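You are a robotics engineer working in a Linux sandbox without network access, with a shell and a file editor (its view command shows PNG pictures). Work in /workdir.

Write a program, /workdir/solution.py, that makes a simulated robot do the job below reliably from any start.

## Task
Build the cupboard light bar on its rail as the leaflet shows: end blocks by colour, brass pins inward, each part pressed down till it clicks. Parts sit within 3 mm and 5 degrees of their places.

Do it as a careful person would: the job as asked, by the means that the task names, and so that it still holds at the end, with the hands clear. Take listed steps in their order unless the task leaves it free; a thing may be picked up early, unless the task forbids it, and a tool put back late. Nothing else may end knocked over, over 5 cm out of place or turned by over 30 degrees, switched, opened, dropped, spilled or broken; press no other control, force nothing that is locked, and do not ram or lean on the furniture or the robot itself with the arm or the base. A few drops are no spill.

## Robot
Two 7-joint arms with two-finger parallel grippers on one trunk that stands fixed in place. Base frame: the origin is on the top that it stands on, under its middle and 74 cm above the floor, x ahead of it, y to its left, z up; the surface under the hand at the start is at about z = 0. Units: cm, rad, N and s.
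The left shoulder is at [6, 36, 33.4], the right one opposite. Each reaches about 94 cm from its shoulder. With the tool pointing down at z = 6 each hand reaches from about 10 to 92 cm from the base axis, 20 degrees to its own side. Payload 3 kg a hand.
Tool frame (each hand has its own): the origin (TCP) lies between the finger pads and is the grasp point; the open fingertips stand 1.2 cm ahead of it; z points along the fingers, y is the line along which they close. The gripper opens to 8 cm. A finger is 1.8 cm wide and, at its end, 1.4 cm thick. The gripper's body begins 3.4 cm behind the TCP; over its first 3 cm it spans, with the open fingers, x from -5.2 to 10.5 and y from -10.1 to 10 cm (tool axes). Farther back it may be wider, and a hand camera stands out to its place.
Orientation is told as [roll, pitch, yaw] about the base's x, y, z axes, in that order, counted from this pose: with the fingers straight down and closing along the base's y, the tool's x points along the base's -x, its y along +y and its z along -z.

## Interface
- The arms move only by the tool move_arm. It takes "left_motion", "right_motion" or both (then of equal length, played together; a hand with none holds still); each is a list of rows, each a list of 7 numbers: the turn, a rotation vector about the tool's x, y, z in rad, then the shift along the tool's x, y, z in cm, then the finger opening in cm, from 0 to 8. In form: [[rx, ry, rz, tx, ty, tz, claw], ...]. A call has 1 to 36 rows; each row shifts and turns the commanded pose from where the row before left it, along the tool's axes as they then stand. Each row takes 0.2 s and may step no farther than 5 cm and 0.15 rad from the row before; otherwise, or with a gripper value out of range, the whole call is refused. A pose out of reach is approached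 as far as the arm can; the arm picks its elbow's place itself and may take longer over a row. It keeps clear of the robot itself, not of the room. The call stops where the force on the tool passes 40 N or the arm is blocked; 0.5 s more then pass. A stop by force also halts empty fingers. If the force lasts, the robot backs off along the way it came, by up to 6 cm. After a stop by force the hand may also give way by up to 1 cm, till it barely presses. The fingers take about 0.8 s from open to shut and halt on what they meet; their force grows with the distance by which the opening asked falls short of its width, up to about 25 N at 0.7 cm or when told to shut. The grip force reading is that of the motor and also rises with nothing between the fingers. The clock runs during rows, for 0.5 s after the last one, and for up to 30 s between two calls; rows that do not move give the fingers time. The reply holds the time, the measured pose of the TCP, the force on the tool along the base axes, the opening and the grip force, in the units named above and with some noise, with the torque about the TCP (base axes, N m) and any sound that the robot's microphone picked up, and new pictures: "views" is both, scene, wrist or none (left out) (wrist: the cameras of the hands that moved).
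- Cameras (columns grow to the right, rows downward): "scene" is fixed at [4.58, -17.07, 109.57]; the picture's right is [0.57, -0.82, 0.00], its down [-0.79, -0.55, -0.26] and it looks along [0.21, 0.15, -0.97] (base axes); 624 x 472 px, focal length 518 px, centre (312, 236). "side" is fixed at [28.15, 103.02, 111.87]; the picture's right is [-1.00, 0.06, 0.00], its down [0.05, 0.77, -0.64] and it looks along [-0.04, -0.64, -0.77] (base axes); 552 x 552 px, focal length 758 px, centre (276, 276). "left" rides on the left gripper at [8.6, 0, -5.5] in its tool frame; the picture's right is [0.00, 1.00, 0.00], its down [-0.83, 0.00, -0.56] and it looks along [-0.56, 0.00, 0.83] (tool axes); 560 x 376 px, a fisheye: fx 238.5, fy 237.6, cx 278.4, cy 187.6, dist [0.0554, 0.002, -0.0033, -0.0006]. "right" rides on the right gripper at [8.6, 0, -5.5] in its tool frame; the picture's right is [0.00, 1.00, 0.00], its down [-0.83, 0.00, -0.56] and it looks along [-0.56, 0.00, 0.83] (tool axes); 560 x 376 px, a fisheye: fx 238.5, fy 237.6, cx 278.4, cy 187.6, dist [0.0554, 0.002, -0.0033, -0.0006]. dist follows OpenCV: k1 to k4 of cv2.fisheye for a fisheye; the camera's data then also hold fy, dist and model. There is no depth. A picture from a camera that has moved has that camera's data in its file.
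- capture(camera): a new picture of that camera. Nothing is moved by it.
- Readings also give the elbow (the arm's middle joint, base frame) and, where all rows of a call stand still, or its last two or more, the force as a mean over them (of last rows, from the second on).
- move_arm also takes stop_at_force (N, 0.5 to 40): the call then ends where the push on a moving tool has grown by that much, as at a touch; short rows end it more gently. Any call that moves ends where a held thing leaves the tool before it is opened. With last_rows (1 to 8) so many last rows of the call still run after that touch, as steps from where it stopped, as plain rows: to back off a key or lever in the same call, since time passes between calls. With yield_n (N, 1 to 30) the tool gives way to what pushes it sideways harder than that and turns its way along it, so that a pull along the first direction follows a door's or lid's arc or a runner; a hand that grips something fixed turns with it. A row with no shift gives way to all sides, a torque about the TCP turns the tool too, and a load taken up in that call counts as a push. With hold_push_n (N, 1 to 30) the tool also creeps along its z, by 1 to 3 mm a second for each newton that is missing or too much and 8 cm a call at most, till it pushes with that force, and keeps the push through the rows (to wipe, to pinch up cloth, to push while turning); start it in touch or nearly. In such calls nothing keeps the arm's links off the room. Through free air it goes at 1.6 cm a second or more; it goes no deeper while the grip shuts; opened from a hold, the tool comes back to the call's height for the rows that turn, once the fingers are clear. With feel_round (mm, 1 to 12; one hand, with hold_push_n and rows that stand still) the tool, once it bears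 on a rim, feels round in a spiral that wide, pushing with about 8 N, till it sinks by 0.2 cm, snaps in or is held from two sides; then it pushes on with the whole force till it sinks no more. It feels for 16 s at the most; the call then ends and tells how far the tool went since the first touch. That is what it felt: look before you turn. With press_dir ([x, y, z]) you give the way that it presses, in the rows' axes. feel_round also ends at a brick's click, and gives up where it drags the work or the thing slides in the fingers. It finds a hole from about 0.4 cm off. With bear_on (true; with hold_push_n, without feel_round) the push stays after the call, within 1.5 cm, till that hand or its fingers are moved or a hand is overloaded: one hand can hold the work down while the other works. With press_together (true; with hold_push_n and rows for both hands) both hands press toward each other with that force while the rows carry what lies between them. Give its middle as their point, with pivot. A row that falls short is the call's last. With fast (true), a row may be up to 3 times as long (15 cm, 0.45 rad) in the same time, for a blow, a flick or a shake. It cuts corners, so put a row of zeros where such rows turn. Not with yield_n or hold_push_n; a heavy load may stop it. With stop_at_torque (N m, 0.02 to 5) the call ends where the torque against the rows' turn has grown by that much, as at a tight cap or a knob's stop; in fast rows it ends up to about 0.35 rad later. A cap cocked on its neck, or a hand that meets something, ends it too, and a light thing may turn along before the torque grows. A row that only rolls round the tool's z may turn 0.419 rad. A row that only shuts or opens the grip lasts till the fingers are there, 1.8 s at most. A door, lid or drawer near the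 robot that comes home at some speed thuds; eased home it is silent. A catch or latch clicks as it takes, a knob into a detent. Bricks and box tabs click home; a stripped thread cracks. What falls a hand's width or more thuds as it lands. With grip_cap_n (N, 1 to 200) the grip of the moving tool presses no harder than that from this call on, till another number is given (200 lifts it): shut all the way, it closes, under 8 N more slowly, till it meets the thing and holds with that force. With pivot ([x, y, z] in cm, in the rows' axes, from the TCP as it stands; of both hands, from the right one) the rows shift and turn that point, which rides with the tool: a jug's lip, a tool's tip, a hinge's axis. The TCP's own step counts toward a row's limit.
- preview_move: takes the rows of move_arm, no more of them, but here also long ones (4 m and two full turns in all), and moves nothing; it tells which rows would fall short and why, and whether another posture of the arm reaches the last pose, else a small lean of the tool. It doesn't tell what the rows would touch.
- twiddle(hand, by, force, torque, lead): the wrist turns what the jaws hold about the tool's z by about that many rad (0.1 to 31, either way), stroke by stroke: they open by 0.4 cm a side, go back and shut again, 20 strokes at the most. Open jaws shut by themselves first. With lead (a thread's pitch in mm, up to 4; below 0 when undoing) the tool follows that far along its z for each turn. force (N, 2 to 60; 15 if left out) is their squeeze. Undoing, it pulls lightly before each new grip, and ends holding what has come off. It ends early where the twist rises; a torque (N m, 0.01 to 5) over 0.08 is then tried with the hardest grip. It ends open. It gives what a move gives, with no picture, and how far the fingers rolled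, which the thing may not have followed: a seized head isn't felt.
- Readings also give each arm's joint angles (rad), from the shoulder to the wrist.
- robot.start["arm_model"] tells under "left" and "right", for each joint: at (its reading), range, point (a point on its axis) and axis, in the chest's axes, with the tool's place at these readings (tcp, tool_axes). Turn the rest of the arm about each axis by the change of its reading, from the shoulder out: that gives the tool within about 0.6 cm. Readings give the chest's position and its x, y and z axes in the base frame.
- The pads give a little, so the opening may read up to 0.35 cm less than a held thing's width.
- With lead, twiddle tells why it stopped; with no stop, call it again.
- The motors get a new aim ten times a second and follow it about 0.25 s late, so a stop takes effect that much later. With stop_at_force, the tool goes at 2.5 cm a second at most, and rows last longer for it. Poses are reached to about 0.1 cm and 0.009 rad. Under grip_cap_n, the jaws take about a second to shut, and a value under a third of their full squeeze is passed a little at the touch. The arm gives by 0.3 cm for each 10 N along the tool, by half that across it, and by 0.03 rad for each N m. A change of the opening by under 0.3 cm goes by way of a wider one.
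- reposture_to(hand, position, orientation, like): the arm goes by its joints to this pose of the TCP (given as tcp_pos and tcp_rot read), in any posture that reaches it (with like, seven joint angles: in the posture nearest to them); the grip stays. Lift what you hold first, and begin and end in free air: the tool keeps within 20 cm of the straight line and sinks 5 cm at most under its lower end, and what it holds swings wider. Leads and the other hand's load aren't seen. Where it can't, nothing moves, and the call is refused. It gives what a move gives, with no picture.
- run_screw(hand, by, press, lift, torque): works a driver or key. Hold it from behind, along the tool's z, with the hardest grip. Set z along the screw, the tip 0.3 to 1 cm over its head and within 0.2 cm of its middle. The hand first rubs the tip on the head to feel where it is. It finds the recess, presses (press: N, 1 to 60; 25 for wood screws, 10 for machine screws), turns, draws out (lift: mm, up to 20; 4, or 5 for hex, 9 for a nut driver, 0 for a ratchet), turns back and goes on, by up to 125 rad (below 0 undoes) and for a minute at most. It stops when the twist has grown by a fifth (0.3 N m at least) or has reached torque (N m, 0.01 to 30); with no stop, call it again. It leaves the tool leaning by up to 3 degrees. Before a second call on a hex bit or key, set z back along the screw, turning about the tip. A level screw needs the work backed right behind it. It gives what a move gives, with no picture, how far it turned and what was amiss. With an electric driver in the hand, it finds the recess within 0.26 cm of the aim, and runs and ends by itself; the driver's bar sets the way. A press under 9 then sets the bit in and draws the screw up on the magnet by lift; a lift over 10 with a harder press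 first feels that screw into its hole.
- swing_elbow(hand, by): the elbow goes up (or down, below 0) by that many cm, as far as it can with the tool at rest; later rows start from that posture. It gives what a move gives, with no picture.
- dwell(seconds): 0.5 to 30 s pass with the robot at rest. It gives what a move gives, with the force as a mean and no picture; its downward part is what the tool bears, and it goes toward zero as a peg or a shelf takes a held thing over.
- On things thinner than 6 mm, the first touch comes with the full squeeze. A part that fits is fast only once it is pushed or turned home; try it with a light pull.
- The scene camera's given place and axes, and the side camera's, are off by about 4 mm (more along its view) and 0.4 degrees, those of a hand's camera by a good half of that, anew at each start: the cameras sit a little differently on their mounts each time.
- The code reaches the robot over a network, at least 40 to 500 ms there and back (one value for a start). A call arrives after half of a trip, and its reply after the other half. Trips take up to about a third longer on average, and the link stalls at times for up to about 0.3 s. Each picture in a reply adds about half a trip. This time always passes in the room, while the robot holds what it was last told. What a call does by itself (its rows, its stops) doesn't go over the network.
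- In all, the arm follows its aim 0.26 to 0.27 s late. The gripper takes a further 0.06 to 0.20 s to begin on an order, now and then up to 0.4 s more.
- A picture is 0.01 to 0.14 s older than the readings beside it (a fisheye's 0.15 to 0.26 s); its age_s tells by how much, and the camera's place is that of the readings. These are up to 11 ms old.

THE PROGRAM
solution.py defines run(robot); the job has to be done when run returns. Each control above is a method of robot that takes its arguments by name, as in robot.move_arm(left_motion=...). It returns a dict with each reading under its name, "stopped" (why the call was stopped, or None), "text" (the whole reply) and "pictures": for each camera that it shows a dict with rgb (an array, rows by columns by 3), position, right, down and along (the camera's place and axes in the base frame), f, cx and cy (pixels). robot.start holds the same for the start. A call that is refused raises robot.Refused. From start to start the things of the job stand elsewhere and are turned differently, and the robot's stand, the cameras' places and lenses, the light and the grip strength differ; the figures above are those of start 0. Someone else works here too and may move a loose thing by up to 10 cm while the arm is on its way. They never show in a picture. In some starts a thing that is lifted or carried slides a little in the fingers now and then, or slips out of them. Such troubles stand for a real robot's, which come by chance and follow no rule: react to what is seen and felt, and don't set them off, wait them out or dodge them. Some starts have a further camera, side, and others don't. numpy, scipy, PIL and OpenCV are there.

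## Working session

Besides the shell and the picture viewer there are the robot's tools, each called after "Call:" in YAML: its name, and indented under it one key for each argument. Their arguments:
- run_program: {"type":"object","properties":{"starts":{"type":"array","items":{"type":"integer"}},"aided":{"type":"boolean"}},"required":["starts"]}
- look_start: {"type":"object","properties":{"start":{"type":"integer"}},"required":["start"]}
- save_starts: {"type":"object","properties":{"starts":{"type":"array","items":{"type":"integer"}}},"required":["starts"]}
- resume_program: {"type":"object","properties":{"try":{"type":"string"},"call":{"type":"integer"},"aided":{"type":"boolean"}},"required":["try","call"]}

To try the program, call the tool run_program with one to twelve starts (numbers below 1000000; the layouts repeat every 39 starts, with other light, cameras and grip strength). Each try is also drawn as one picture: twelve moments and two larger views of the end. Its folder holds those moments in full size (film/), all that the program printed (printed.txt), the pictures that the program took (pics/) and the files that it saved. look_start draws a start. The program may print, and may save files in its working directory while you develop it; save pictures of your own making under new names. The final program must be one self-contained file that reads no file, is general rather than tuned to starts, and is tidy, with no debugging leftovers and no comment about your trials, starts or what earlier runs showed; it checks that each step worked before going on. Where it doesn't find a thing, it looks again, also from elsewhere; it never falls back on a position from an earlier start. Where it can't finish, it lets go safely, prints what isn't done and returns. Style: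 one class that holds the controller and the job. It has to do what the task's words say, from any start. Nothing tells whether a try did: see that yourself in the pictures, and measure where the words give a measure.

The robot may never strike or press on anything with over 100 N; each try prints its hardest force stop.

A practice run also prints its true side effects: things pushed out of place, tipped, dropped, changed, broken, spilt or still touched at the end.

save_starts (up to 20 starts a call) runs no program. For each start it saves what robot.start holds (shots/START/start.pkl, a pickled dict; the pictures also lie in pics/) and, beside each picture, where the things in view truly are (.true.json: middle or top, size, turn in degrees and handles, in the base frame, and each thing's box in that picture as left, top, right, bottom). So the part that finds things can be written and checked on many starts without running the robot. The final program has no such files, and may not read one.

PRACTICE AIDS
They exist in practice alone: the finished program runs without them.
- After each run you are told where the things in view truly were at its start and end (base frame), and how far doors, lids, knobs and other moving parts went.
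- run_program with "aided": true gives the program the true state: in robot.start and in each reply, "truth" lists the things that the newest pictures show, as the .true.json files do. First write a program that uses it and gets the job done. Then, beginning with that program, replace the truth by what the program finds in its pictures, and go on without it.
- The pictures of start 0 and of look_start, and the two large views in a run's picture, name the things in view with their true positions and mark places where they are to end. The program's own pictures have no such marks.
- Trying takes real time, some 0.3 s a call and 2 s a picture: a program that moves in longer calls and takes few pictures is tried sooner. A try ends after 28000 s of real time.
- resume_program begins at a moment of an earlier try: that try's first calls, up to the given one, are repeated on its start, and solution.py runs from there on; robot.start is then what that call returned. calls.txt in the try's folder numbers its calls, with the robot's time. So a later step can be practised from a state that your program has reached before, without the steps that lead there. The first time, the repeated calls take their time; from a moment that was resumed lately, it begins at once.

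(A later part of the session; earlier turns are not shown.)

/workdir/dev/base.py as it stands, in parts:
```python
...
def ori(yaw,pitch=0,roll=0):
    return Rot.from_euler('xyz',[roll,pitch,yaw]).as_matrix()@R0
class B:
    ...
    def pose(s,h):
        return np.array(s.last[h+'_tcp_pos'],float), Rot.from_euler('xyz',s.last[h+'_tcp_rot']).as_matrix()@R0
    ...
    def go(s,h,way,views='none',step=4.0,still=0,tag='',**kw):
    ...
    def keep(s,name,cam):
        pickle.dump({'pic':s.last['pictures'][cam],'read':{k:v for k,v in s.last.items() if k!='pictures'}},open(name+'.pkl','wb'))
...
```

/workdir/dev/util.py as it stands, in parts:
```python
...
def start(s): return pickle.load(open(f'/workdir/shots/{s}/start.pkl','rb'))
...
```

Call:
run_program:
  starts: [0,23]
  aided: true

```text
start 0: the program ran to its end; ended at 66 s after 50 calls; force stops 0; side effects: none; picture: runs/006_start0/film.png
truly, at the start (base frame, cm): light rail middle [29.6, 8.5, 0.6], turned -91.0 degrees; lamp module middle [37.8, 21.2, 1.1], turned 114.0 degrees; lamp module middle [18.0, 19.3, 1.1], turned 155.0 degrees; lamp module middle [37.1, 4.3, 1.1], turned -78.0 degrees; lamp module middle [18.3, -21.0, 1.1], turned 169.0 degrees; power block middle [37.5, 31.2, 1.1], turned -154.0 degrees; sensor block middle [43.4, -22.9, 1.1], turned -64.0 degrees; link piece middle [22.0, 34.2, 0.7], turned -172.0 degrees; link piece middle [33.7, 43.9, 0.7], turned 90.0 degrees; link piece middle [13.4, -7.1, 0.7], turned 116.0 degrees; link piece middle [46.4, 1.0, 0.7], turned 76.0 degrees; link piece middle [40.8, 41.0, 0.7], turned 1.0 degrees; opal cover middle [17.7, 5.0, 1.2], turned -36.0 degrees; opal cover middle [46.8, 10.0, 1.2], turned -104.0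 degrees; opal cover middle [38.4, -10.1, 1.2], turned 115.0 degrees; opal cover middle [56.5, -22.2, 1.2], turned -122.0 degrees
truly, at the end (base frame, cm): light rail middle [29.6, 8.5, 0.6], turned -91.0 degrees; lamp module middle [37.8, 21.2, 1.1], turned 114.0 degrees; lamp module middle [18.0, 19.3, 1.1], turned 155.0 degrees; lamp module middle [37.1, 4.3, 1.1], turned -78.0 degrees; lamp module middle [18.3, -21.0, 1.1], turned 169.0 degrees; power block middle [37.5, 31.2, 1.1], turned -154.0 degrees; sensor block middle [43.4, -22.9, 1.1], turned -64.0 degrees; link piece middle [22.0, 34.2, 0.7], turned -172.0 degrees; link piece middle [33.7, 43.9, 0.7], turned 90.0 degrees; link piece middle [13.4, -7.1, 0.7], turned 116.0 degrees; link piece middle [46.4, 1.0, 0.7], turned 76.0 degrees; link piece middle [40.8, 41.0, 0.7], turned 1.0 degrees; opal cover middle [17.7, 5.0, 1.2], turned -36.0 degrees; opal cover middle [46.8, 10.0, 1.2], turned -104.0 degrees; opal cover middle [38.4, -10.1, 1.2], turned 115.0 degrees; opal cover middle [56.5, -22.2, 1.2], turned -122.0 degrees
d meet the robot's body; short by 8.8 cm and 0.0 rad; no clear posture reaches the last pose from here)
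mast 180 6 right hand would fall short: row 3 (row 3: the arm would meet the robot's body; short by 6.7 cm and 0.0 rad; no clear posture reaches the last pose from here)
mast 180 -6 right hand would fall short: row 3 (row 3: the arm would meet the robot's body; short by 6.7 cm and 0.0 rad; no clear posture reaches the last pose from here)
base 180 right hand would fall short: row 3 (row 3: the arm would meet the robot's body; short by 15.6 cm and 0.0 rad; no clear posture reaches the last pose from here)
baseside 180 right hand would fall short: row 3, 4 (row 3: the arm would meet the robot's body; short by 0.7 cm and 0.0 rad; no clear posture reaches the last pose from here)
rep dt 6.0 dq 0.15 t 53.6 [25.02, 4.99, 19.96] err [ 0.02 -0.01 -0.04] [-0.006  0.001 -0.001] F [0.1, 0.0, -0.3] op 8.01 0.1  
    want [ 0.41 -0.1   0.73  2.54  0.1   0.68  0.86] got-want [ 0.005  0.003 -0.006 -0.004 -0.007  0.005  0.007] fk err [0.04 0.01 0.05]
rep dt 1.1 dq 0.03 t 54.7 [25.0, 6.03, 20.01] err [0.   0.03 0.01] [-0.004  0.001 -0.003] F [-1.4, 0.1, -0.1] op 8.01 0.0  
    want [ 0.41 -0.06  0.74  2.51  0.07  0.68  0.9 ] got-want [ 0.     0.004 -0.    -0.004 -0.006  0.006  0.008] fk err [ 0.   -0.03 -0.05]
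rep dt 4.9 dq 1.09 t 59.6 [29.98, -29.93, 10.04] err [-0.02  0.07  0.04] [ 0.001 -0.004  0.002] F [-0.2, 0.4, -0.7] op 8.01 0.1  
    want [ 0.08 -0.36  0.33  3.04  0.39  0.31 -0.18] got-want [-1.036  0.768  1.121 -0.26   1.802 -0.81  -1.792] fk err [-0.01 -0.02 -0.01]
rep dt 3.1 dq 1.50 t 62.7 [28.0, -35.98, 8.98] err [ 0.    0.02 -0.02] [ 0.002 -0.003  0.   ] F [-0.2, 0.6, -0.6] op 8.01 0.0  
    want [-0.81 -0.99  1.55  3.04  1.56  0.99 -2.4 ] got-want [-0.412  1.34  -0.049 -0.162  0.593 -1.408 -1.094] fk err [-0.04  0.01 -0.04]
 t 63.7 [27.91, -35.83, 6.97] err [-0.09  0.17 -0.03] [ 0.003 -0.001 -0.002] F [-0.9, 0.3, -1.1] op 8.01 0.0  
[-0.991  0.312  1.288  2.897  2.026 -0.332 -3.334] [[-0.649  0.258  0.984  2.947  1.795 -0.219 -3.051]]
 t 64.9 [27.92, -35.98, 5.01] err [-0.08  0.02  0.01] [ 0.003 -0.001 -0.002] F [-0.2, 0.0, -1.3] op 8.01 0.0  
[-0.646  0.248  0.986  2.958  1.765 -0.208 -3.012] [[ 0.18   0.258  0.161  2.863  2.086 -0.047 -3.321]]
 t 66.2 [27.91, -36.15, 9.05] err [-0.09 -0.15  0.05] [ 0.    -0.003  0.   ] F [-0.3, -0.6, 0.6] op 8.01 0.0  
[-1.229  0.319  1.491  2.866  2.204 -0.401 -3.559] [[-0.952  0.294  1.238  2.88   2.089 -0.321 -3.41 ]]

start 23: the program ran to its end; ended at 40 s after 26 calls; force stops 5, the hardest at 79 N; side effects: none; picture: runs/006_start23/film.png
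truly, at the start (base frame, cm): light rail middle [19.6, 20.1, 0.6], turned -90.0 degrees; lamp module middle [46.4, 40.3, 1.1], turned -173.0 degrees; lamp module middle [27.1, 53.3, 1.1], turned 169.0 degrees; lamp module middle [27.1, 9.8, 1.1], turned -98.0 degrees; lamp module middle [25.0, -6.2, 1.1], turned -90.0 degrees; power block middle [36.7, 28.0, 1.1], turned -164.0 degrees; sensor block middle [35.2, -15.1, 1.1], turned 170.0 degrees; link piece middle [41.7, 48.1, 0.7], turned -112.0 degrees; link piece middle [29.6, 35.6, 0.7], turned -176.0 degrees; link piece middle [7.5, -11.4, 0.7], turned -134.0 degrees; link piece middle [33.5, -9.0, 0.7], turned -121.0 degrees; link piece middle [26.2, 43.3, 0.7], turned -16.0 degrees; opal cover middle [27.8, 26.5, 1.2], turned 22.0 degrees; opal cover middle [8.9, 24.3, 1.2], turned -1.0 degrees; opal cover middle [33.9, 6.8, 1.2], turned -109.0 degrees; opal cover middle [34.6, -3.0, 1.2], turned -176.0 degrees
truly, at the end (base frame, cm): light rail middle [19.6, 20.1, 0.6], turned -90.0 degrees; lamp module middle [46.4, 40.3, 1.1], turned -173.0 degrees; lamp module middle [27.1, 53.3, 1.1], turned 169.0 degrees; lamp module middle [27.1, 9.8, 1.1], turned -98.0 degrees; lamp module middle [25.0, -6.2, 1.1], turned -90.0 degrees; power block middle [36.7, 28.0, 1.1], turned -164.0 degrees; sensor block middle [35.2, -15.1, 1.1], turned 170.0 degrees; link piece middle [41.7, 48.1, 0.7], turned -112.0 degrees; link piece middle [29.6, 35.6, 0.7], turned -176.0 degrees; link piece middle [7.5, -11.4, 0.7], turned -134.0 degrees; link piece middle [33.5, -9.0, 0.7], turned -121.0 degrees; link piece middle [26.2, 43.3, 0.7], turned -16.0 degrees; opal cover middle [27.8, 26.5, 1.2], turned 22.0 degrees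; opal cover middle [8.9, 24.3, 1.2], turned -1.0 degrees; opal cover middle [33.9, 6.8, 1.2], turned -109.0 degrees; opal cover middle [34.6, -3.0, 1.2], turned -176.0 degrees
 [57.33, -20.89, 36.8] err [ -2.67 -34.99   4.8 ] [-0.008 -0.023 -0.726] F [-0.5, -1.5, 0.6] op 7.99 0.0 stopped (right hand): the force on the tool passed its limit at 42 N (the readings are from after the stop); the commanded pose is now the measured one ['stops so far: 5, the hardest at 79 N', 'stopped (right hand): the force on the tool passed its limit at 42 N (the readings are from after the stop); the commanded pose is now the measured one']
    want [ 0.72  0.64  0.04  1.16 -0.02  1.33 -0.64] got-want [-0.249 -0.716 -0.215  0.897 -0.013 -0.196  0.28 ] fk err [ 0.05 -0.05  0.02]
 t 25.9 [57.31, -20.85, 36.8] err [ -2.69 -34.95   4.8 ] [-0.017 -0.01  -0.708] F [-0.41, -0.04, 0.45] op 7.99 0.1  ['stops so far: 5, the hardest at 79 N']
rep dt 2.7 dq 0.69 t 28.6 [40.11, 15.04, 32.01] err [ 0.11 -0.06  0.01] [-0.003  0.     0.002] F [-0.3, 0.2, 1.3] op 7.99 0.0  ['stops so far: 5, the hardest at 79 N']
    want [ 0.8   0.21  0.2   1.83 -0.05  1.1   0.32] got-want [ 0.012  0.003 -0.014 -0.004  0.002  0.004 -0.005] fk err [ 0.03  0.03 -0.04]
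 t 30.4 [39.95, 15.13, 32.01] err [-0.05  0.03  0.01] [-0.003  0.     0.002] F [0.05, -0.04, 0.1] op 7.99 0.1  ['stops so far: 5, the hardest at 79 N']
rep dt 1.5 dq 0.20 t 31.9 [21.95, 18.11, 32.07] err [-0.05  0.01  0.07] [-0.003 -0.001  0.002] F [0.4, -0.1, 0.0] op 7.99 0.1  ['stops so far: 5, the hardest at 79 N']
    want [ 0.95  0.06  0.34  2.03 -0.02  1.06  0.25] got-want [-0.01   0.002  0.012 -0.003 -0.004  0.003  0.001] fk err [ 0.01  0.04 -0.02]
 t 32.9 [22.0, 18.13, 32.04] err [0.   0.03 0.04] [-0.003  0.002 -0.   ] F [-0.23, -0.12, 0.17] op 7.99 0.0  ['stops so far: 5, the hardest at 79 N']
rep dt 2.7 dq 0.53 t 35.6 [37.97, -11.83, 31.96] err [-0.03  0.07 -0.04] [ 0.    -0.002  0.005] F [-0.7, 0.2, -0.2] op 7.99 0.0  ['stops so far: 5, the hardest at 79 N']
    want [ 0.58 -0.44  0.06  2.55  0.03  1.03  0.62] got-want [ 0.002  0.002  0.002  0.    -0.    -0.002 -0.003] fk err [-0.04  0.06 -0.03]
 t 37.4 [38.0, -11.93, 31.95] err [ 0.   -0.03 -0.05] [ 0.    -0.002  0.005] F [0.03, -0.01, -0.1] op 7.99 0.1  ['stops so far: 5, the hardest at 79 N']
rep dt 2.0 dq 0.51 t 39.4 [37.99, -50.04, 45.02] err [-0.01 -0.04  0.02] [ 0.001 -0.005  0.001] F [0.5, 0.0, 1.0] op 7.99 0.1  ['stops so far: 5, the hardest at 79 N']
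    want [ 0.21 -0.76 -0.45  2.38 -0.3   1.48  0.3 ] got-want [ 0.009 -0.003 -0.007  0.002 -0.003 -0.001  0.002] fk err [ 0.03  0.05 -0.1 ]
dict_keys(['stopped', 'text', 'taken', 'truth', 'pictures'])
```

```bash
cd /workdir; cut -c1-250 runs/006_start23/printed.txt | sed "s/(the readings are from after the stop); the commanded pose is now the measured one//g" | head -27; echo; grep -v 'want\|^ t' runs/006_start0/printed.txt | cut -c1-210 | sed 's/right hand would fall short//; s/no clear posture reaches the last pose from here/NCP/' | head -32; python3 -c "
import sys; sys.path.insert(0,'dev')
from util import *
for s in range(39):
    d=start(s); print(s,d['pictures']['scene']['position'],d.get('head pan, tilt',''),end='; ')
"
```

```text
 t 1.3 [51.57, 43.0, 38.03] err [ 0.   -0.04  0.03] [0. 0. 0.] F [-0.6, -0.7, -0.1] op 7.99 0.1  
 t 2.4 [55.46, -7.56, 38.01] err [-0.01 -0.01  0.01] [0. 0. 0.] F [0.0, 0.0, 1.1] op 7.99 0.1  
rep dt 2.3 dq 0.76 t 4.7 [37.98, -50.02, 44.98] err [-0.02 -0.02 -0.02] [-0.003 -0.001 -0.   ] F [0.3, -0.5, 0.5] op 7.99 0.0  
    want [ 0.05 -0.72 -0.34  2.38 -0.22  1.45  0.22] got-want [-0.009  0.003  0.006  0.001  0.003 -0.003 -0.004] fk err [ 0.04 -0.02 -0.05]
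rep dt 2.1 dq 1.15 t 6.8 [56.44, 49.06, 33.15] err [-1.56 -1.04  1.15] [ 0.005 -0.073  0.177] F [-2.3, 0.1, -0.6] op 7.99 0.0 stopped (left hand): the force on the tool passed its limit at 64 N (the readings are from after the stop); the commanded po
    want [-0.15 -0.01 -0.12  2.12 -0.    1.04 -1.31] got-want [-0.011 -0.099  0.023  0.104 -0.003 -0.078  0.192] fk err [ 0.02 -0.02 -0.06]
 t 7.5 [56.55, 48.94, 33.28] err [-1.45 -1.16  1.28] [ 0.005 -0.048  0.177] F [-3.6, -2.41, -1.63] op 7.99 0.0 stopped in row 1 (left hand): the force on the tool passed its limit at 40 N (the readings are from after the stop); the commanded pose is 
rep dt 1.1 dq 0.22 t 8.6 [56.56, 48.51, 33.16] err [-3.44 22.41  1.16] [-0.01  -0.068  0.543] F [-0.6, 1.4, -0.3] op 7.99 0.0 stopped (left hand): the force on the tool passed its limit at 40 N (the readings are from after the stop); the commanded po
    want [ 0.06  0.02  0.12  2.08 -0.    1.04 -1.21] got-want [-0.214 -0.128 -0.212  0.136  0.    -0.076  0.119] fk err [-0.01  0.09  0.03]
 t 9.7 [56.59, 48.44, 33.18] err [-3.41 22.34  1.18] [-0.009 -0.055  0.535] F [-0.09, 0.13, 0.32] op 7.99 0.0  ['stops so far: 3, the hardest at 64 N']
rep dt 1.8 dq 0.60 t 11.5 [39.98, 25.07, 32.04] err [-0.02 -0.03  0.04] [ 0.002 -0.006  0.002] F [-0.2, -0.6, -0.4] op 7.99 0.0  ['stops so far: 3, the hardest at 64 N']
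    want [ 0.08 -0.6   0.22  2.67  0.14  1.07 -0.5 ] got-want [ 0.01  -0.002 -0.006  0.003 -0.007 -0.006  0.01 ] fk err [ 0.02 -0.04 -0.02]
 t 12.6 [40.0, 25.09, 32.03] err [ 0.   -0.01  0.03] [ 0.    -0.003  0.   ] F [0.07, 0.07, -0.23] op 7.99 0.1  ['stops so far: 3, the hardest at 64 N']
rep dt 2.0 dq 0.66 t 14.6 [22.0, 22.09, 32.0] err [ 0.   -0.01  0.  ] [-0.002 -0.003  0.003] F [-1.2, -0.4, -0.2] op 7.99 0.1  ['stops so far: 3, the hardest at 64 N']
    want [ 0.41 -1.26  0.27  2.98  0.26  1.42 -0.59] got-want [-0.004 -0.004  0.004  0.001  0.004 -0.002 -0.001] fk err [ 0.04 -0.01  0.01]
 t 15.7 [22.0, 22.09, 31.99] err [ 0.   -0.01 -0.01] [-0.002 -0.001  0.003] F [-0.17, -0.04, 0.06] op 7.99 0.1  ['stops so far: 3, the hardest at 64 N']
rep dt 2.1 dq 0.72 t 17.8 [38.03, 52.14, 31.95] err [ 0.03  0.04 -0.05] [-0.007  0.003  0.   ] F [0.0, 0.3, -0.9] op 7.99 0.1  ['stops so far: 3, the hardest at 64 N']
    want [-0.31 -0.59 -0.14  2.66 -0.09  1.06 -0.39] got-want [ 0.011  0.005 -0.013 -0.004 -0.003  0.003  0.   ] fk err [ 0.02  0.01 -0.01]
 t 18.9 [38.03, 52.1, 31.96] err [ 0.03  0.   -0.04] [-0.002  0.002 -0.002] F [-0.25, -0.01, -0.14] op 7.99 0.1  ['stops so far: 3, the hardest at 64 N']
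rep dt 1.5 dq 0.39 t 20.4 [37.99, 49.98, 44.95] err [-0.01 -0.02 -0.05] [-0.001 -0.003  0.001] F [-0.4, 0.5, 0.6] op 7.99 0.0  ['stops so far: 3, the hardest at 64 N']
    want [-0.37 -0.67 -0.03  2.39 -0.02  1.42  0.01] got-want [ 0.005 -0.002 -0.004  0.004 -0.001 -0.003  0.004] fk err [-0.01 -0.02 -0.03]
rep dt 2.1 dq 0.83 t 22.5 [57.07, -21.17, 36.94] err [ -0.93 -11.27   4.94] [-0.028  0.007 -0.342] F [-8.5, -4.4, 3.8] op 7.99 0.1 stopped (right hand): the force on the tool passed its limit at 79 N (the readings are from after the stop); the comman
    want [ 0.65  0.11 -0.19  1.96  0.02  1.07 -0.6 ] got-want [-0.176 -0.178  0.011  0.082 -0.062  0.112  0.201] fk err [ 0.01 -0.04  0.02]
 t 23.6 [57.07, -21.13, 36.9] err [ -0.93 -11.23   4.9 ] [-0.029  0.006 -0.34 ] F [-3.04, 0.38, 0.24] op 7.99 0.2  ['stops so far: 4, the hardest at 79 N']
rep dt 1.2 dq 0.88 t 24.8 [57.33, -20.89, 36.8] err [ -2.67 -34.99   4.8 ] [-0.008 -0.023 -0.726] F [-0.5, -1.5, 0.6] op 7.99 0.0 stopped (right hand): the force on the tool passed its limit at 42 N (the readings are from after the stop); the command
    want [ 0.72  0.64  0.04  1.16 -0.02  1.33 -0.64] got-want [-0.249 -0.716 -0.215  0.897 -0.013 -0.196  0.28 ] fk err [ 0.05 -0.05  0.02]
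 t 25.9 [57.31, -20.85, 36.8] err [ -2.69 -34.95   4.8 ] [-0.017 -0.01  -0.708] F [-0.41, -0.04, 0.45] op 7.99 0.1  ['stops so far: 5, the hardest at 79 N']

rep dt 2.7 dq 0.54 t 5.3 [38.14, -49.92, 45.02] err [0.14 0.08 0.02] [-0.004 -0.001  0.004] F [0.1, 0.4, -0.4] op 8.01 0.1  
rep dt 2.9 dq 1.42 t 8.2 [57.97, 38.52, 32.02] err [-0.03  0.02  0.02] [-0.003 -0.002  0.002] F [-0.5, -0.5, -0.4] op 8.0 0.0  
rep dt 1.6 dq 0.22 t 11.1 [59.98, 14.33, 31.99] err [-0.02 -0.17 -0.01] [ 0.009 -0.003 -0.002] F [1.0, -0.6, -1.1] op 8.0 0.1  
rep dt 2.3 dq 0.81 t 14.6 [40.0, 13.51, 32.04] err [0.   0.01 0.04] [0.    0.    0.005] F [0.0, -0.2, 0.1] op 8.0 0.0  
rep dt 1.9 dq 0.43 t 17.7 [21.96, 10.53, 32.01] err [-0.04  0.03  0.01] [-0.001  0.002 -0.003] F [-0.7, 0.0, 0.3] op 8.0 0.1  
rep dt 2.3 dq 0.70 t 21.2 [37.99, 40.51, 31.97] err [-0.01  0.01 -0.03] [-0.005  0.     0.   ] F [1.2, 0.1, -0.7] op 8.0 0.0  
rep dt 1.8 dq 0.37 t 24.2 [38.0, 49.99, 45.0] err [ 0.   -0.01  0.  ] [-0.001  0.002  0.   ] F [0.6, -0.3, 0.0] op 8.0 0.1  
rep dt 2.2 dq 0.88 t 26.4 [58.1, -21.33, 31.97] err [ 0.1   0.17 -0.03] [-0.001  0.003  0.006] F [0.1, -0.2, -0.2] op 8.01 0.0  
rep dt 2.8 dq 0.51 t 31.2 [60.06, 2.44, 31.98] err [ 0.06 -0.06 -0.02] [ 0.003 -0.002 -0.   ] F [0.5, 0.8, 0.5] op 8.01 0.0  
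rep dt 2.3 dq 0.89 t 35.5 [39.97, 3.48, 31.99] err [-0.03 -0.02 -0.01] [ 0.002  0.003 -0.   ] F [-0.2, 0.3, -0.2] op 8.01 0.0  
rep dt 1.6 dq 0.22 t 38.4 [22.0, 6.54, 31.98] err [ 0.    0.04 -0.02] [-0.001 -0.    -0.001] F [0.6, 0.2, -0.4] op 8.01 0.0  
rep dt 2.0 dq 0.48 t 41.6 [38.0, -23.52, 32.02] err [ 0.   -0.02  0.02] [ 0.005  0.002 -0.003] F [-0.6, 0.9, -1.0] op 8.01 0.0  
rep dt 1.7 dq 0.37 t 44.5 [37.98, -50.04, 45.07] err [-0.02 -0.04  0.07] [ 0.    -0.004 -0.002] F [0.8, 0.4, 0.2] op 8.01 0.0  
dict_keys(['stopped', 'text', 'taken', 'truth', 'pictures'])
rep dt 3.1 dq 1.02 t 47.6 [25.01, 0.03, 19.95] err [ 0.01  0.03 -0.05] [-0.002 -0.002 -0.002] F [0.5, 0.4, 0.1] op 8.01 0.1  
{'stopped': None, 'text': ": row 2 (row 2: the arm would meet the robot's body; short by 14.4 cm and 0.0 rad; NCP)", 'right hand would fal
mast 0 0 : row 3 (row 3: the arm would meet the robot's body; short by 14.3 cm and 0.0 rad; NCP)
mast 0 6 : row 3 (row 3: the arm would meet the robot's body; short by 7.0 cm and 0.0 rad; NCP)
mast 0 -6 : row 3 (row 3: the arm would meet the robot's body; short by 6.5 cm and 0.0 rad; NCP)
base 0 : row 3 (row 3: the arm would meet the robot's body; short by 21.1 cm and 0.0 rad; NCP)
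baseside 0 : row 3, 4 (row 3: the arm would meet the robot's body; short by 0.8 cm and 0.0 rad; NCP)
mast 90 0 : row 3 (row 3: the arm would meet the robot's body; short by 13.7 cm and 0.0 rad; NCP)
mast 90 6 : row 3 (row 3: the arm would meet the robot's body; short by 8.6 cm and 0.0 rad; NCP)
mast 90 -6 : row 3 (row 3: the arm would meet the robot's body; short by 9.2 cm and 0.0 rad; NCP; it does with the tool turned by [0.524, 
base 90 : row 3 (row 3: the arm would meet the robot's body; short by 20.5 cm and 0.0 rad; NCP)
baseside 90 : row 4 (row 4: the arm would meet the other arm; short by 16.1 cm and 0.0 rad; NCP)
mast 180 0 : row 3 (row 3: the arm would meet the robot's body; short by 8.8 cm and 0.0 rad; NCP)
mast 180 6 : row 3 (row 3: the arm would meet the robot's body; short by 6.7 cm and 0.0 rad; NCP)
mast 180 -6 : row 3 (row 3: the arm would meet the robot's body; short by 6.7 cm and 0.0 rad; NCP)
base 180 : row 3 (row 3: the arm would meet the robot's body; short by 15.6 cm and 0.0 rad; NCP)
baseside 180 : row 3, 4 (row 3: the arm would meet the robot's body; short by 0.7 cm and 0.0 rad; NCP)
rep dt 6.0 dq 0.15 t 53.6 [25.02, 4.99, 19.96] err [ 0.02 -0.01 -0.04] [-0.006  0.001 -0.001] F [0.1, 0.0, -0.3] op 8.01 0.1  
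0 [  4.58 -17.07 109.57] ; 1 [ 10.14  12.58 106.17] ; 2 [ 1.74 11.45 97.89] ; 3 [  7.75   0.67 104.06] ; 4 [-9.86  0.49 89.02] [0.08, 1.129]; 5 [  2.18   2.11 109.44] ; 6 [ 60.6   45.94 105.01] ; 7 [ 19.1    9.85 111.35] ; 8 [  5.43  -1.4  107.09] ; 9 [ 21.38  49.12 111.14] ; 10 [ 12.04  15.4  101.99] ; 11 [ 10.53 -10.61 102.1 ] ; 12 [-10.77   2.37 135.08] ; 13 [-1.41 11.5  98.26] ; 14 [  7.55  15.87 103.52] ; 15 [ -1.01   2.95 102.1 ] ; 16 [ 11.42  10.04 104.43] ; 17 [  3.37 -18.44 105.27] ; 18 [ -4.88  -4.65 104.16] ; 19 [-13.84  -7.75 135.85] ; 20 [ -8.09  -0.81 110.17] ; 21 [ 10.14  -4.58 105.9 ] ; 22 [  2.35   2.74 109.92] ; 23 [1.5390e+01 7.0000e-02 1.0967e+02] ; 24 [  3.74   5.84 106.6 ] ; 25 [  6.67   8.77 105.12] ; 26 [  2.39  10.36 104.11] ; 27 [  3.48  -2.76 100.43] ; 28 [ 24.17   6.06 110.49] ; 29 [ 10.2   -7.82 101.41] ; 30 [ -0.9   12.48 110.38] ; 31 [ -0.52   5.74 108.99] ; 32 [-17.32  -8.18 129.11] ; 33 [  3.34  -5.04 109.73] ; 34 [  7.25 -16.37 103.5 ] ; 35 [ 53.29  62.58 107.44] ; 36 [  9.39   4.13 105.93] ; 37 [ -5.71  65.28 105.14] ; 38 [ 20.97 -10.09 110.97] ; 
```

View /workdir/runs/006_start23/film.png

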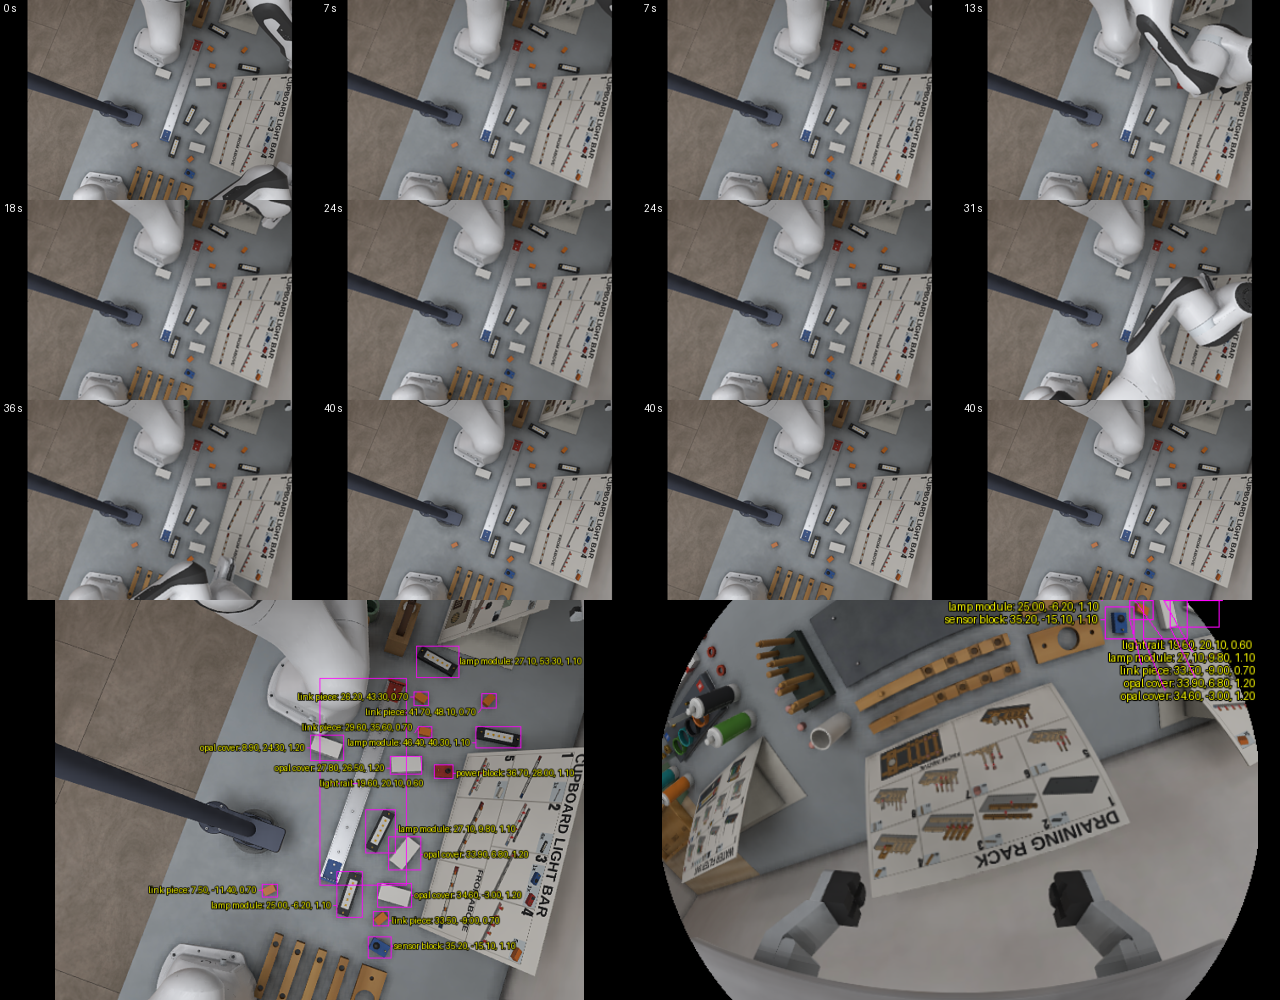

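```bash
cd /workdir; cat dev/base.py dev/kin.py > solution.py; cat >> solution.py <<'EOF'
def run(robot):
    b=B(robot); D=np.radians
    for h in('left','right'):
        p,R=b.pose(h); b.go(h,[([p[0],p[1],38],R,8)],tag='#')
    b.go('left',[([42,28,30],ori(0),8),([42,24,27],ori(D(-90))@Rot.from_euler('y',D(-45)).as_matrix(),8)])
    b.go('right',[([42,-5,25],ori(0),4)])
    for k,yaw in enumerate((0,90,180)):
        b.go('right',[([42,-5,25],ori(D(yaw)),4)],still=3); r=robot.capture(camera='left'); b.last['pictures']=r['pictures']; b.keep(f'hand{k}','left')
    b.go('right',[([42,-5,25],ori(D(90)),4),([42,-5,25],ori(0),4)],tag='#')
    b.go('left',[([42,45,45],ori(D(-90))@Rot.from_euler('y',D(-45)).as_matrix(),8)],still=3,views='wrist'); b.keep('hand3','left')
EOF
```

```text
(no output)
```

Call:
run_program:
  starts: [0]

```text
start 0: the program ran to its end; ended at 29 s after 12 calls; force stops 0; side effects: none; picture: runs/007_start0/film.png
truly, at the start (base frame, cm): light rail middle [29.6, 8.5, 0.6], turned -91.0 degrees; lamp module middle [37.8, 21.2, 1.1], turned 114.0 degrees; lamp module middle [18.0, 19.3, 1.1], turned 155.0 degrees; lamp module middle [37.1, 4.3, 1.1], turned -78.0 degrees; lamp module middle [18.3, -21.0, 1.1], turned 169.0 degrees; power block middle [37.5, 31.2, 1.1], turned -154.0 degrees; sensor block middle [43.4, -22.9, 1.1], turned -64.0 degrees; link piece middle [22.0, 34.2, 0.7], turned -172.0 degrees; link piece middle [33.7, 43.9, 0.7], turned 90.0 degrees; link piece middle [13.4, -7.1, 0.7], turned 116.0 degrees; link piece middle [46.4, 1.0, 0.7], turned 76.0 degrees; link piece middle [40.8, 41.0, 0.7], turned 1.0 degrees; opal cover middle [17.7, 5.0, 1.2], turned -36.0 degrees; opal cover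 middle [46.8, 10.0, 1.2], turned -104.0 degrees; opal cover middle [38.4, -10.1, 1.2], turned 115.0 degrees; opal cover middle [56.5, -22.2, 1.2], turned -122.0 degrees
truly, at the end (base frame, cm): light rail middle [29.6, 8.5, 0.6], turned -91.0 degrees; lamp module middle [37.8, 21.2, 1.1], turned 114.0 degrees; lamp module middle [18.0, 19.3, 1.1], turned 155.0 degrees; lamp module middle [37.1, 4.3, 1.1], turned -78.0 degrees; lamp module middle [18.3, -21.0, 1.1], turned 169.0 degrees; power block middle [37.5, 31.2, 1.1], turned -154.0 degrees; sensor block middle [43.4, -22.9, 1.1], turned -64.0 degrees; link piece middle [22.0, 34.2, 0.7], turned -172.0 degrees; link piece middle [33.7, 43.9, 0.7], turned 90.0 degrees; link piece middle [13.4, -7.1, 0.7], turned 116.0 degrees; link piece middle [46.4, 1.0, 0.7], turned 76.0 degrees; link piece middle [40.8, 41.0, 0.7], turned 1.0 degrees; opal cover middle [17.7, 5.0, 1.2], turned -36.0 degrees; opal cover middle [46.8, 10.0, 1.2], turned -104.0 degrees; opal cover middle [38.4, -10.1, 1.2], turned 115.0 degrees; opal cover middle [56.5, -22.2, 1.2], turned -122.0 degrees
# t 1.4 [60.52, 17.29, 37.99] err [-0.03 -0.1  -0.01] [0. 0. 0.] F [-0.4, 0.3, -0.8] op 8.0 0.1  
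# t 2.6 [56.08, -24.73, 38.18] err [ 0.05 -0.06  0.18] [ 0.    -0.002  0.   ] F [-0.8, -0.4, -0.5] op 8.01 0.0  
 t 7.2 [42.06, 23.95, 27.05] err [ 0.06 -0.05  0.05] [-0.004  0.003 -0.003] F [0.5, -0.4, 1.0] op 8.0 0.2  
 t 9.4 [42.09, -5.01, 24.99] err [ 0.09 -0.01 -0.01] [-0.002  0.     0.   ] F [-0.2, -0.5, -0.1] op 4.01 0.0  
 t 11.1 [42.11, -5.03, 25.0] err [ 0.11 -0.03  0.  ] [0. 0. 0.] F [0.06, 0.08, 0.18] op 4.01 0.0  
 t 15.3 [42.01, -5.01, 24.93] err [ 0.01 -0.01 -0.07] [-0.002  0.003  0.   ] F [0.21, 0.34, 0.05] op 4.01 0.0  
 t 19.6 [42.03, -4.96, 25.01] err [0.03 0.04 0.01] [-0.     0.002  0.003] F [0.28, 0.25, 0.01] op 4.01 0.0  
# t 25.7 [42.01, -5.06, 24.97] err [ 0.01 -0.06 -0.03] [ 0.     0.    -0.002] F [-0.2, -0.1, 0.5] op 4.01 0.1  
 t 28.5 [41.76, 45.11, 45.04] err [-0.24  0.11  0.04] [-0.002  0.005 -0.   ] F [-0.09, 0.37, 0.36] op 8.0 0.1
```

```bash
cd /workdir; ls; ls dev runs; cat dev/util.py; cat dev/base.py
```

```text
dev
pics
runs
shots
solution.py
start0
dev:
a.png
b.png
base.py
calib.py
exp3.py
kin.py
scenes0.png
scenes18.png
scenes27.png
scenes36.png
scenes9.png
util.py
vis.py

runs:
003_start0
004_start0
005_start4
006_start0
006_start23
007_start0
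import numpy as np, cv2, pickle, json
from PIL import Image
def load(f):
    if f.endswith('.pkl'): return pickle.load(open(f,'rb'))['pic']
    d=json.load(open(f[:-4]+'.json')); d['rgb']=np.array(Image.open(f).convert('RGB')); return d
def project(c,P):
    P=np.asarray(P,float); d=P-np.asarray(c['position'])
    x=d@np.asarray(c['right']); y=d@np.asarray(c['down']); z=d@np.asarray(c['along'])
    if c.get('model')=='fisheye':
        r=np.hypot(x,y)+1e-12; th=np.arctan2(r,z); k=c['dist']; t2=th*th
        td=th*(1+t2*(k[0]+t2*(k[1]+t2*(k[2]+t2*k[3]))))
        return np.stack([c['cx']+c['f']*td*x/r,c['cy']+c['fy']*td*y/r],-1)
    return np.stack([c['cx']+c['f']*x/z,c['cy']+c['f']*y/z],-1)
def ray(c,uv):
    uv=np.asarray(uv,float)
    x=(uv[...,0]-c['cx'])/c['f']; y=(uv[...,1]-c['cy'])/c.get('fy',c['f']); z=np.ones_like(x)
    if c.get('model')=='fisheye':
        td=np.hypot(x,y)+1e-12; th=td.copy(); k=c['dist']
        for _ in range(10):
            t2=th*th; th=td/(1+t2*(k[0]+t2*(k[1]+t2*(k[2]+t2*k[3]))))
        x,y,z=np.sin(th)*x/td,np.sin(th)*y/td,np.cos(th)
    return x[...,None]*np.asarray(c['right'])+y[...,None]*np.asarray(c['down'])+z[...,None]*np.asarray(c['along'])
def onz(c,uv,z):
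    r=ray(c,uv); p=np.asarray(c['position']); return p+r*((z-p[2])/r[...,2])[...,None]
def plane(c,o,ex,ey,w,h,res):
    u=(np.arange(int(w/res))+.5)*res-w/2; v=(np.arange(int(h/res))+.5)*res-h/2
    P=np.asarray(o,float)+u[None,:,None]*np.asarray(ex,float)+v[:,None,None]*np.asarray(ey,float)
    uv=project(c,P).astype(np.float32)
    return cv2.remap(c['rgb'],uv[...,0],uv[...,1],cv2.INTER_CUBIC)
def sheet(ims,cols,name,gain=1.0):
    h=max(i.shape[0] for i in ims); w=max(i.shape[1] for i in ims)
    W=np.zeros((h*((len(ims)+cols-1)//cols),w*cols,3),np.uint8)
    for j,i in enumerate(ims):
        if i.ndim==2: i=np.dstack([i]*3)
        W[(j//cols)*h:(j//cols)*h+i.shape[0],(j%cols)*w:(j%cols)*w+i.shape[1]]=np.clip(i*gain,0,255)
    Image.fromarray(W).save(name)
def grid(im,w,h,res,step=1.0):
    im=im.copy()
    for u in np.arange(-int(w/2/step),int(w/2/step)+1)*step:
        x=int(round((u+w/2)/res-.5)); cv2.line(im,(x,0),(x,10),(0,255,0),1); cv2.putText(im,'%g'%u,(x+2,22),0,0.4,(0,255,0))
        for v in np.arange(-int(h/2/step),int(h/2/step)+1)*step:
            y=int(round((v+h/2)/res-.5)); cv2.circle(im,(x,y),1,(0,255,0),-1)
    return im
def top(c,x,y,z,yaw,w,h,res=0.02,g=True):
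    a=np.radians(yaw); ex=[np.cos(a),np.sin(a),0]; ey=[np.sin(a),-np.cos(a),0]
    im=plane(c,[x,y,z],ex,ey,w,h,res)
    return grid(im,w,h,res) if g else im
import glob
def start(s): return pickle.load(open(f'/workdir/shots/{s}/start.pkl','rb'))
def truth(s):
    th={}
    for f in glob.glob(f'/workdir/shots/{s}/pics/*.true.json'):
        for t in json.load(open(f))['things']: th[(t['name'],tuple(t['centre']))]=t
    return list(th.values())
import numpy as np, cv2, pickle, math, time
from scipy.spatial.transform import Rotation as Rot
R0=np.diag([-1.,1.,-1.])
def ori(yaw,pitch=0,roll=0):
    return Rot.from_euler('xyz',[roll,pitch,yaw]).as_matrix()@R0
class B:
    def __init__(s,robot):
        s.r=robot; s.last=robot.start; s.n=0
        s.cmd={h:s.pose(h) for h in('left','right')}
    def pose(s,h):
        return np.array(s.last[h+'_tcp_pos'],float), Rot.from_euler('xyz',s.last[h+'_tcp_rot']).as_matrix()@R0
    def rows(s,h,way,step=4.0,turn=0.14):
        p,R=s.cmd[h]; rows=[]
        for q,Q,c in way:
            q=np.array(q,float)
            rv=Rot.from_matrix(R.T@Q).as_rotvec()
            n=max(1,int(np.ceil(max(np.linalg.norm(q-p)/step,np.linalg.norm(rv)/turn))))
            d=(q-p)/n
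            for i in range(n):
                rows.append([*(rv/n),*(R.T@d),min(8,max(0,c))])
                R=R@Rot.from_rotvec(rv/n).as_matrix()
            p=q
        s.cmd[h]=(p,R)
        return [[float(x) for x in r] for r in rows]
    def go(s,h,way,views='none',step=4.0,still=0,tag='',**kw):
        rows=s.rows(h,way,step)
        rows+= [[0,0,0,0,0,0,rows[-1][6]]]*still
        while rows:
            s.last=s.r.move_arm(**{h+'_motion':rows[:36]},views=views if len(rows)<=36 else 'none',**kw); rows=rows[36:]
            if s.last['stopped'] or 'out of reach' in s.last['text']: 
                s.show(h,tag); s.cmd[h]=s.pose(h); return s.last
        s.show(h,tag)
        return s.last
    def show(s,h,tag=''):
        l=s.last; p,R=s.pose(h); q,Q=s.cmd[h]
        extra=[x for x in l['text'].split('\n') if not x.startswith(('left_','right_','chest','time','left joints','right joints','truth'))]
        print(tag,'t',l['time'],l[h+'_tcp_pos'],'err',np.round(p-q,2),np.round(Rot.from_matrix(R@Q.T).as_rotvec(),3),'F',l.get(h+'_mean force',l[h+'_force']),'op',l[h+'_opening'],l[h+'_finger_force'],l['stopped'] or '',extra or '')
    def keep(s,name,cam):
        pickle.dump({'pic':s.last['pictures'][cam],'read':{k:v for k,v in s.last.items() if k!='pictures'}},open(name+'.pkl','wb'))
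    def truth(s,name,near):
        c=[t for t in s.last['truth'] if t['name']==name]
        return min(c,key=lambda t:np.hypot(t['centre'][0]-near[0],t['centre'][1]-near[1])) if c else None
```

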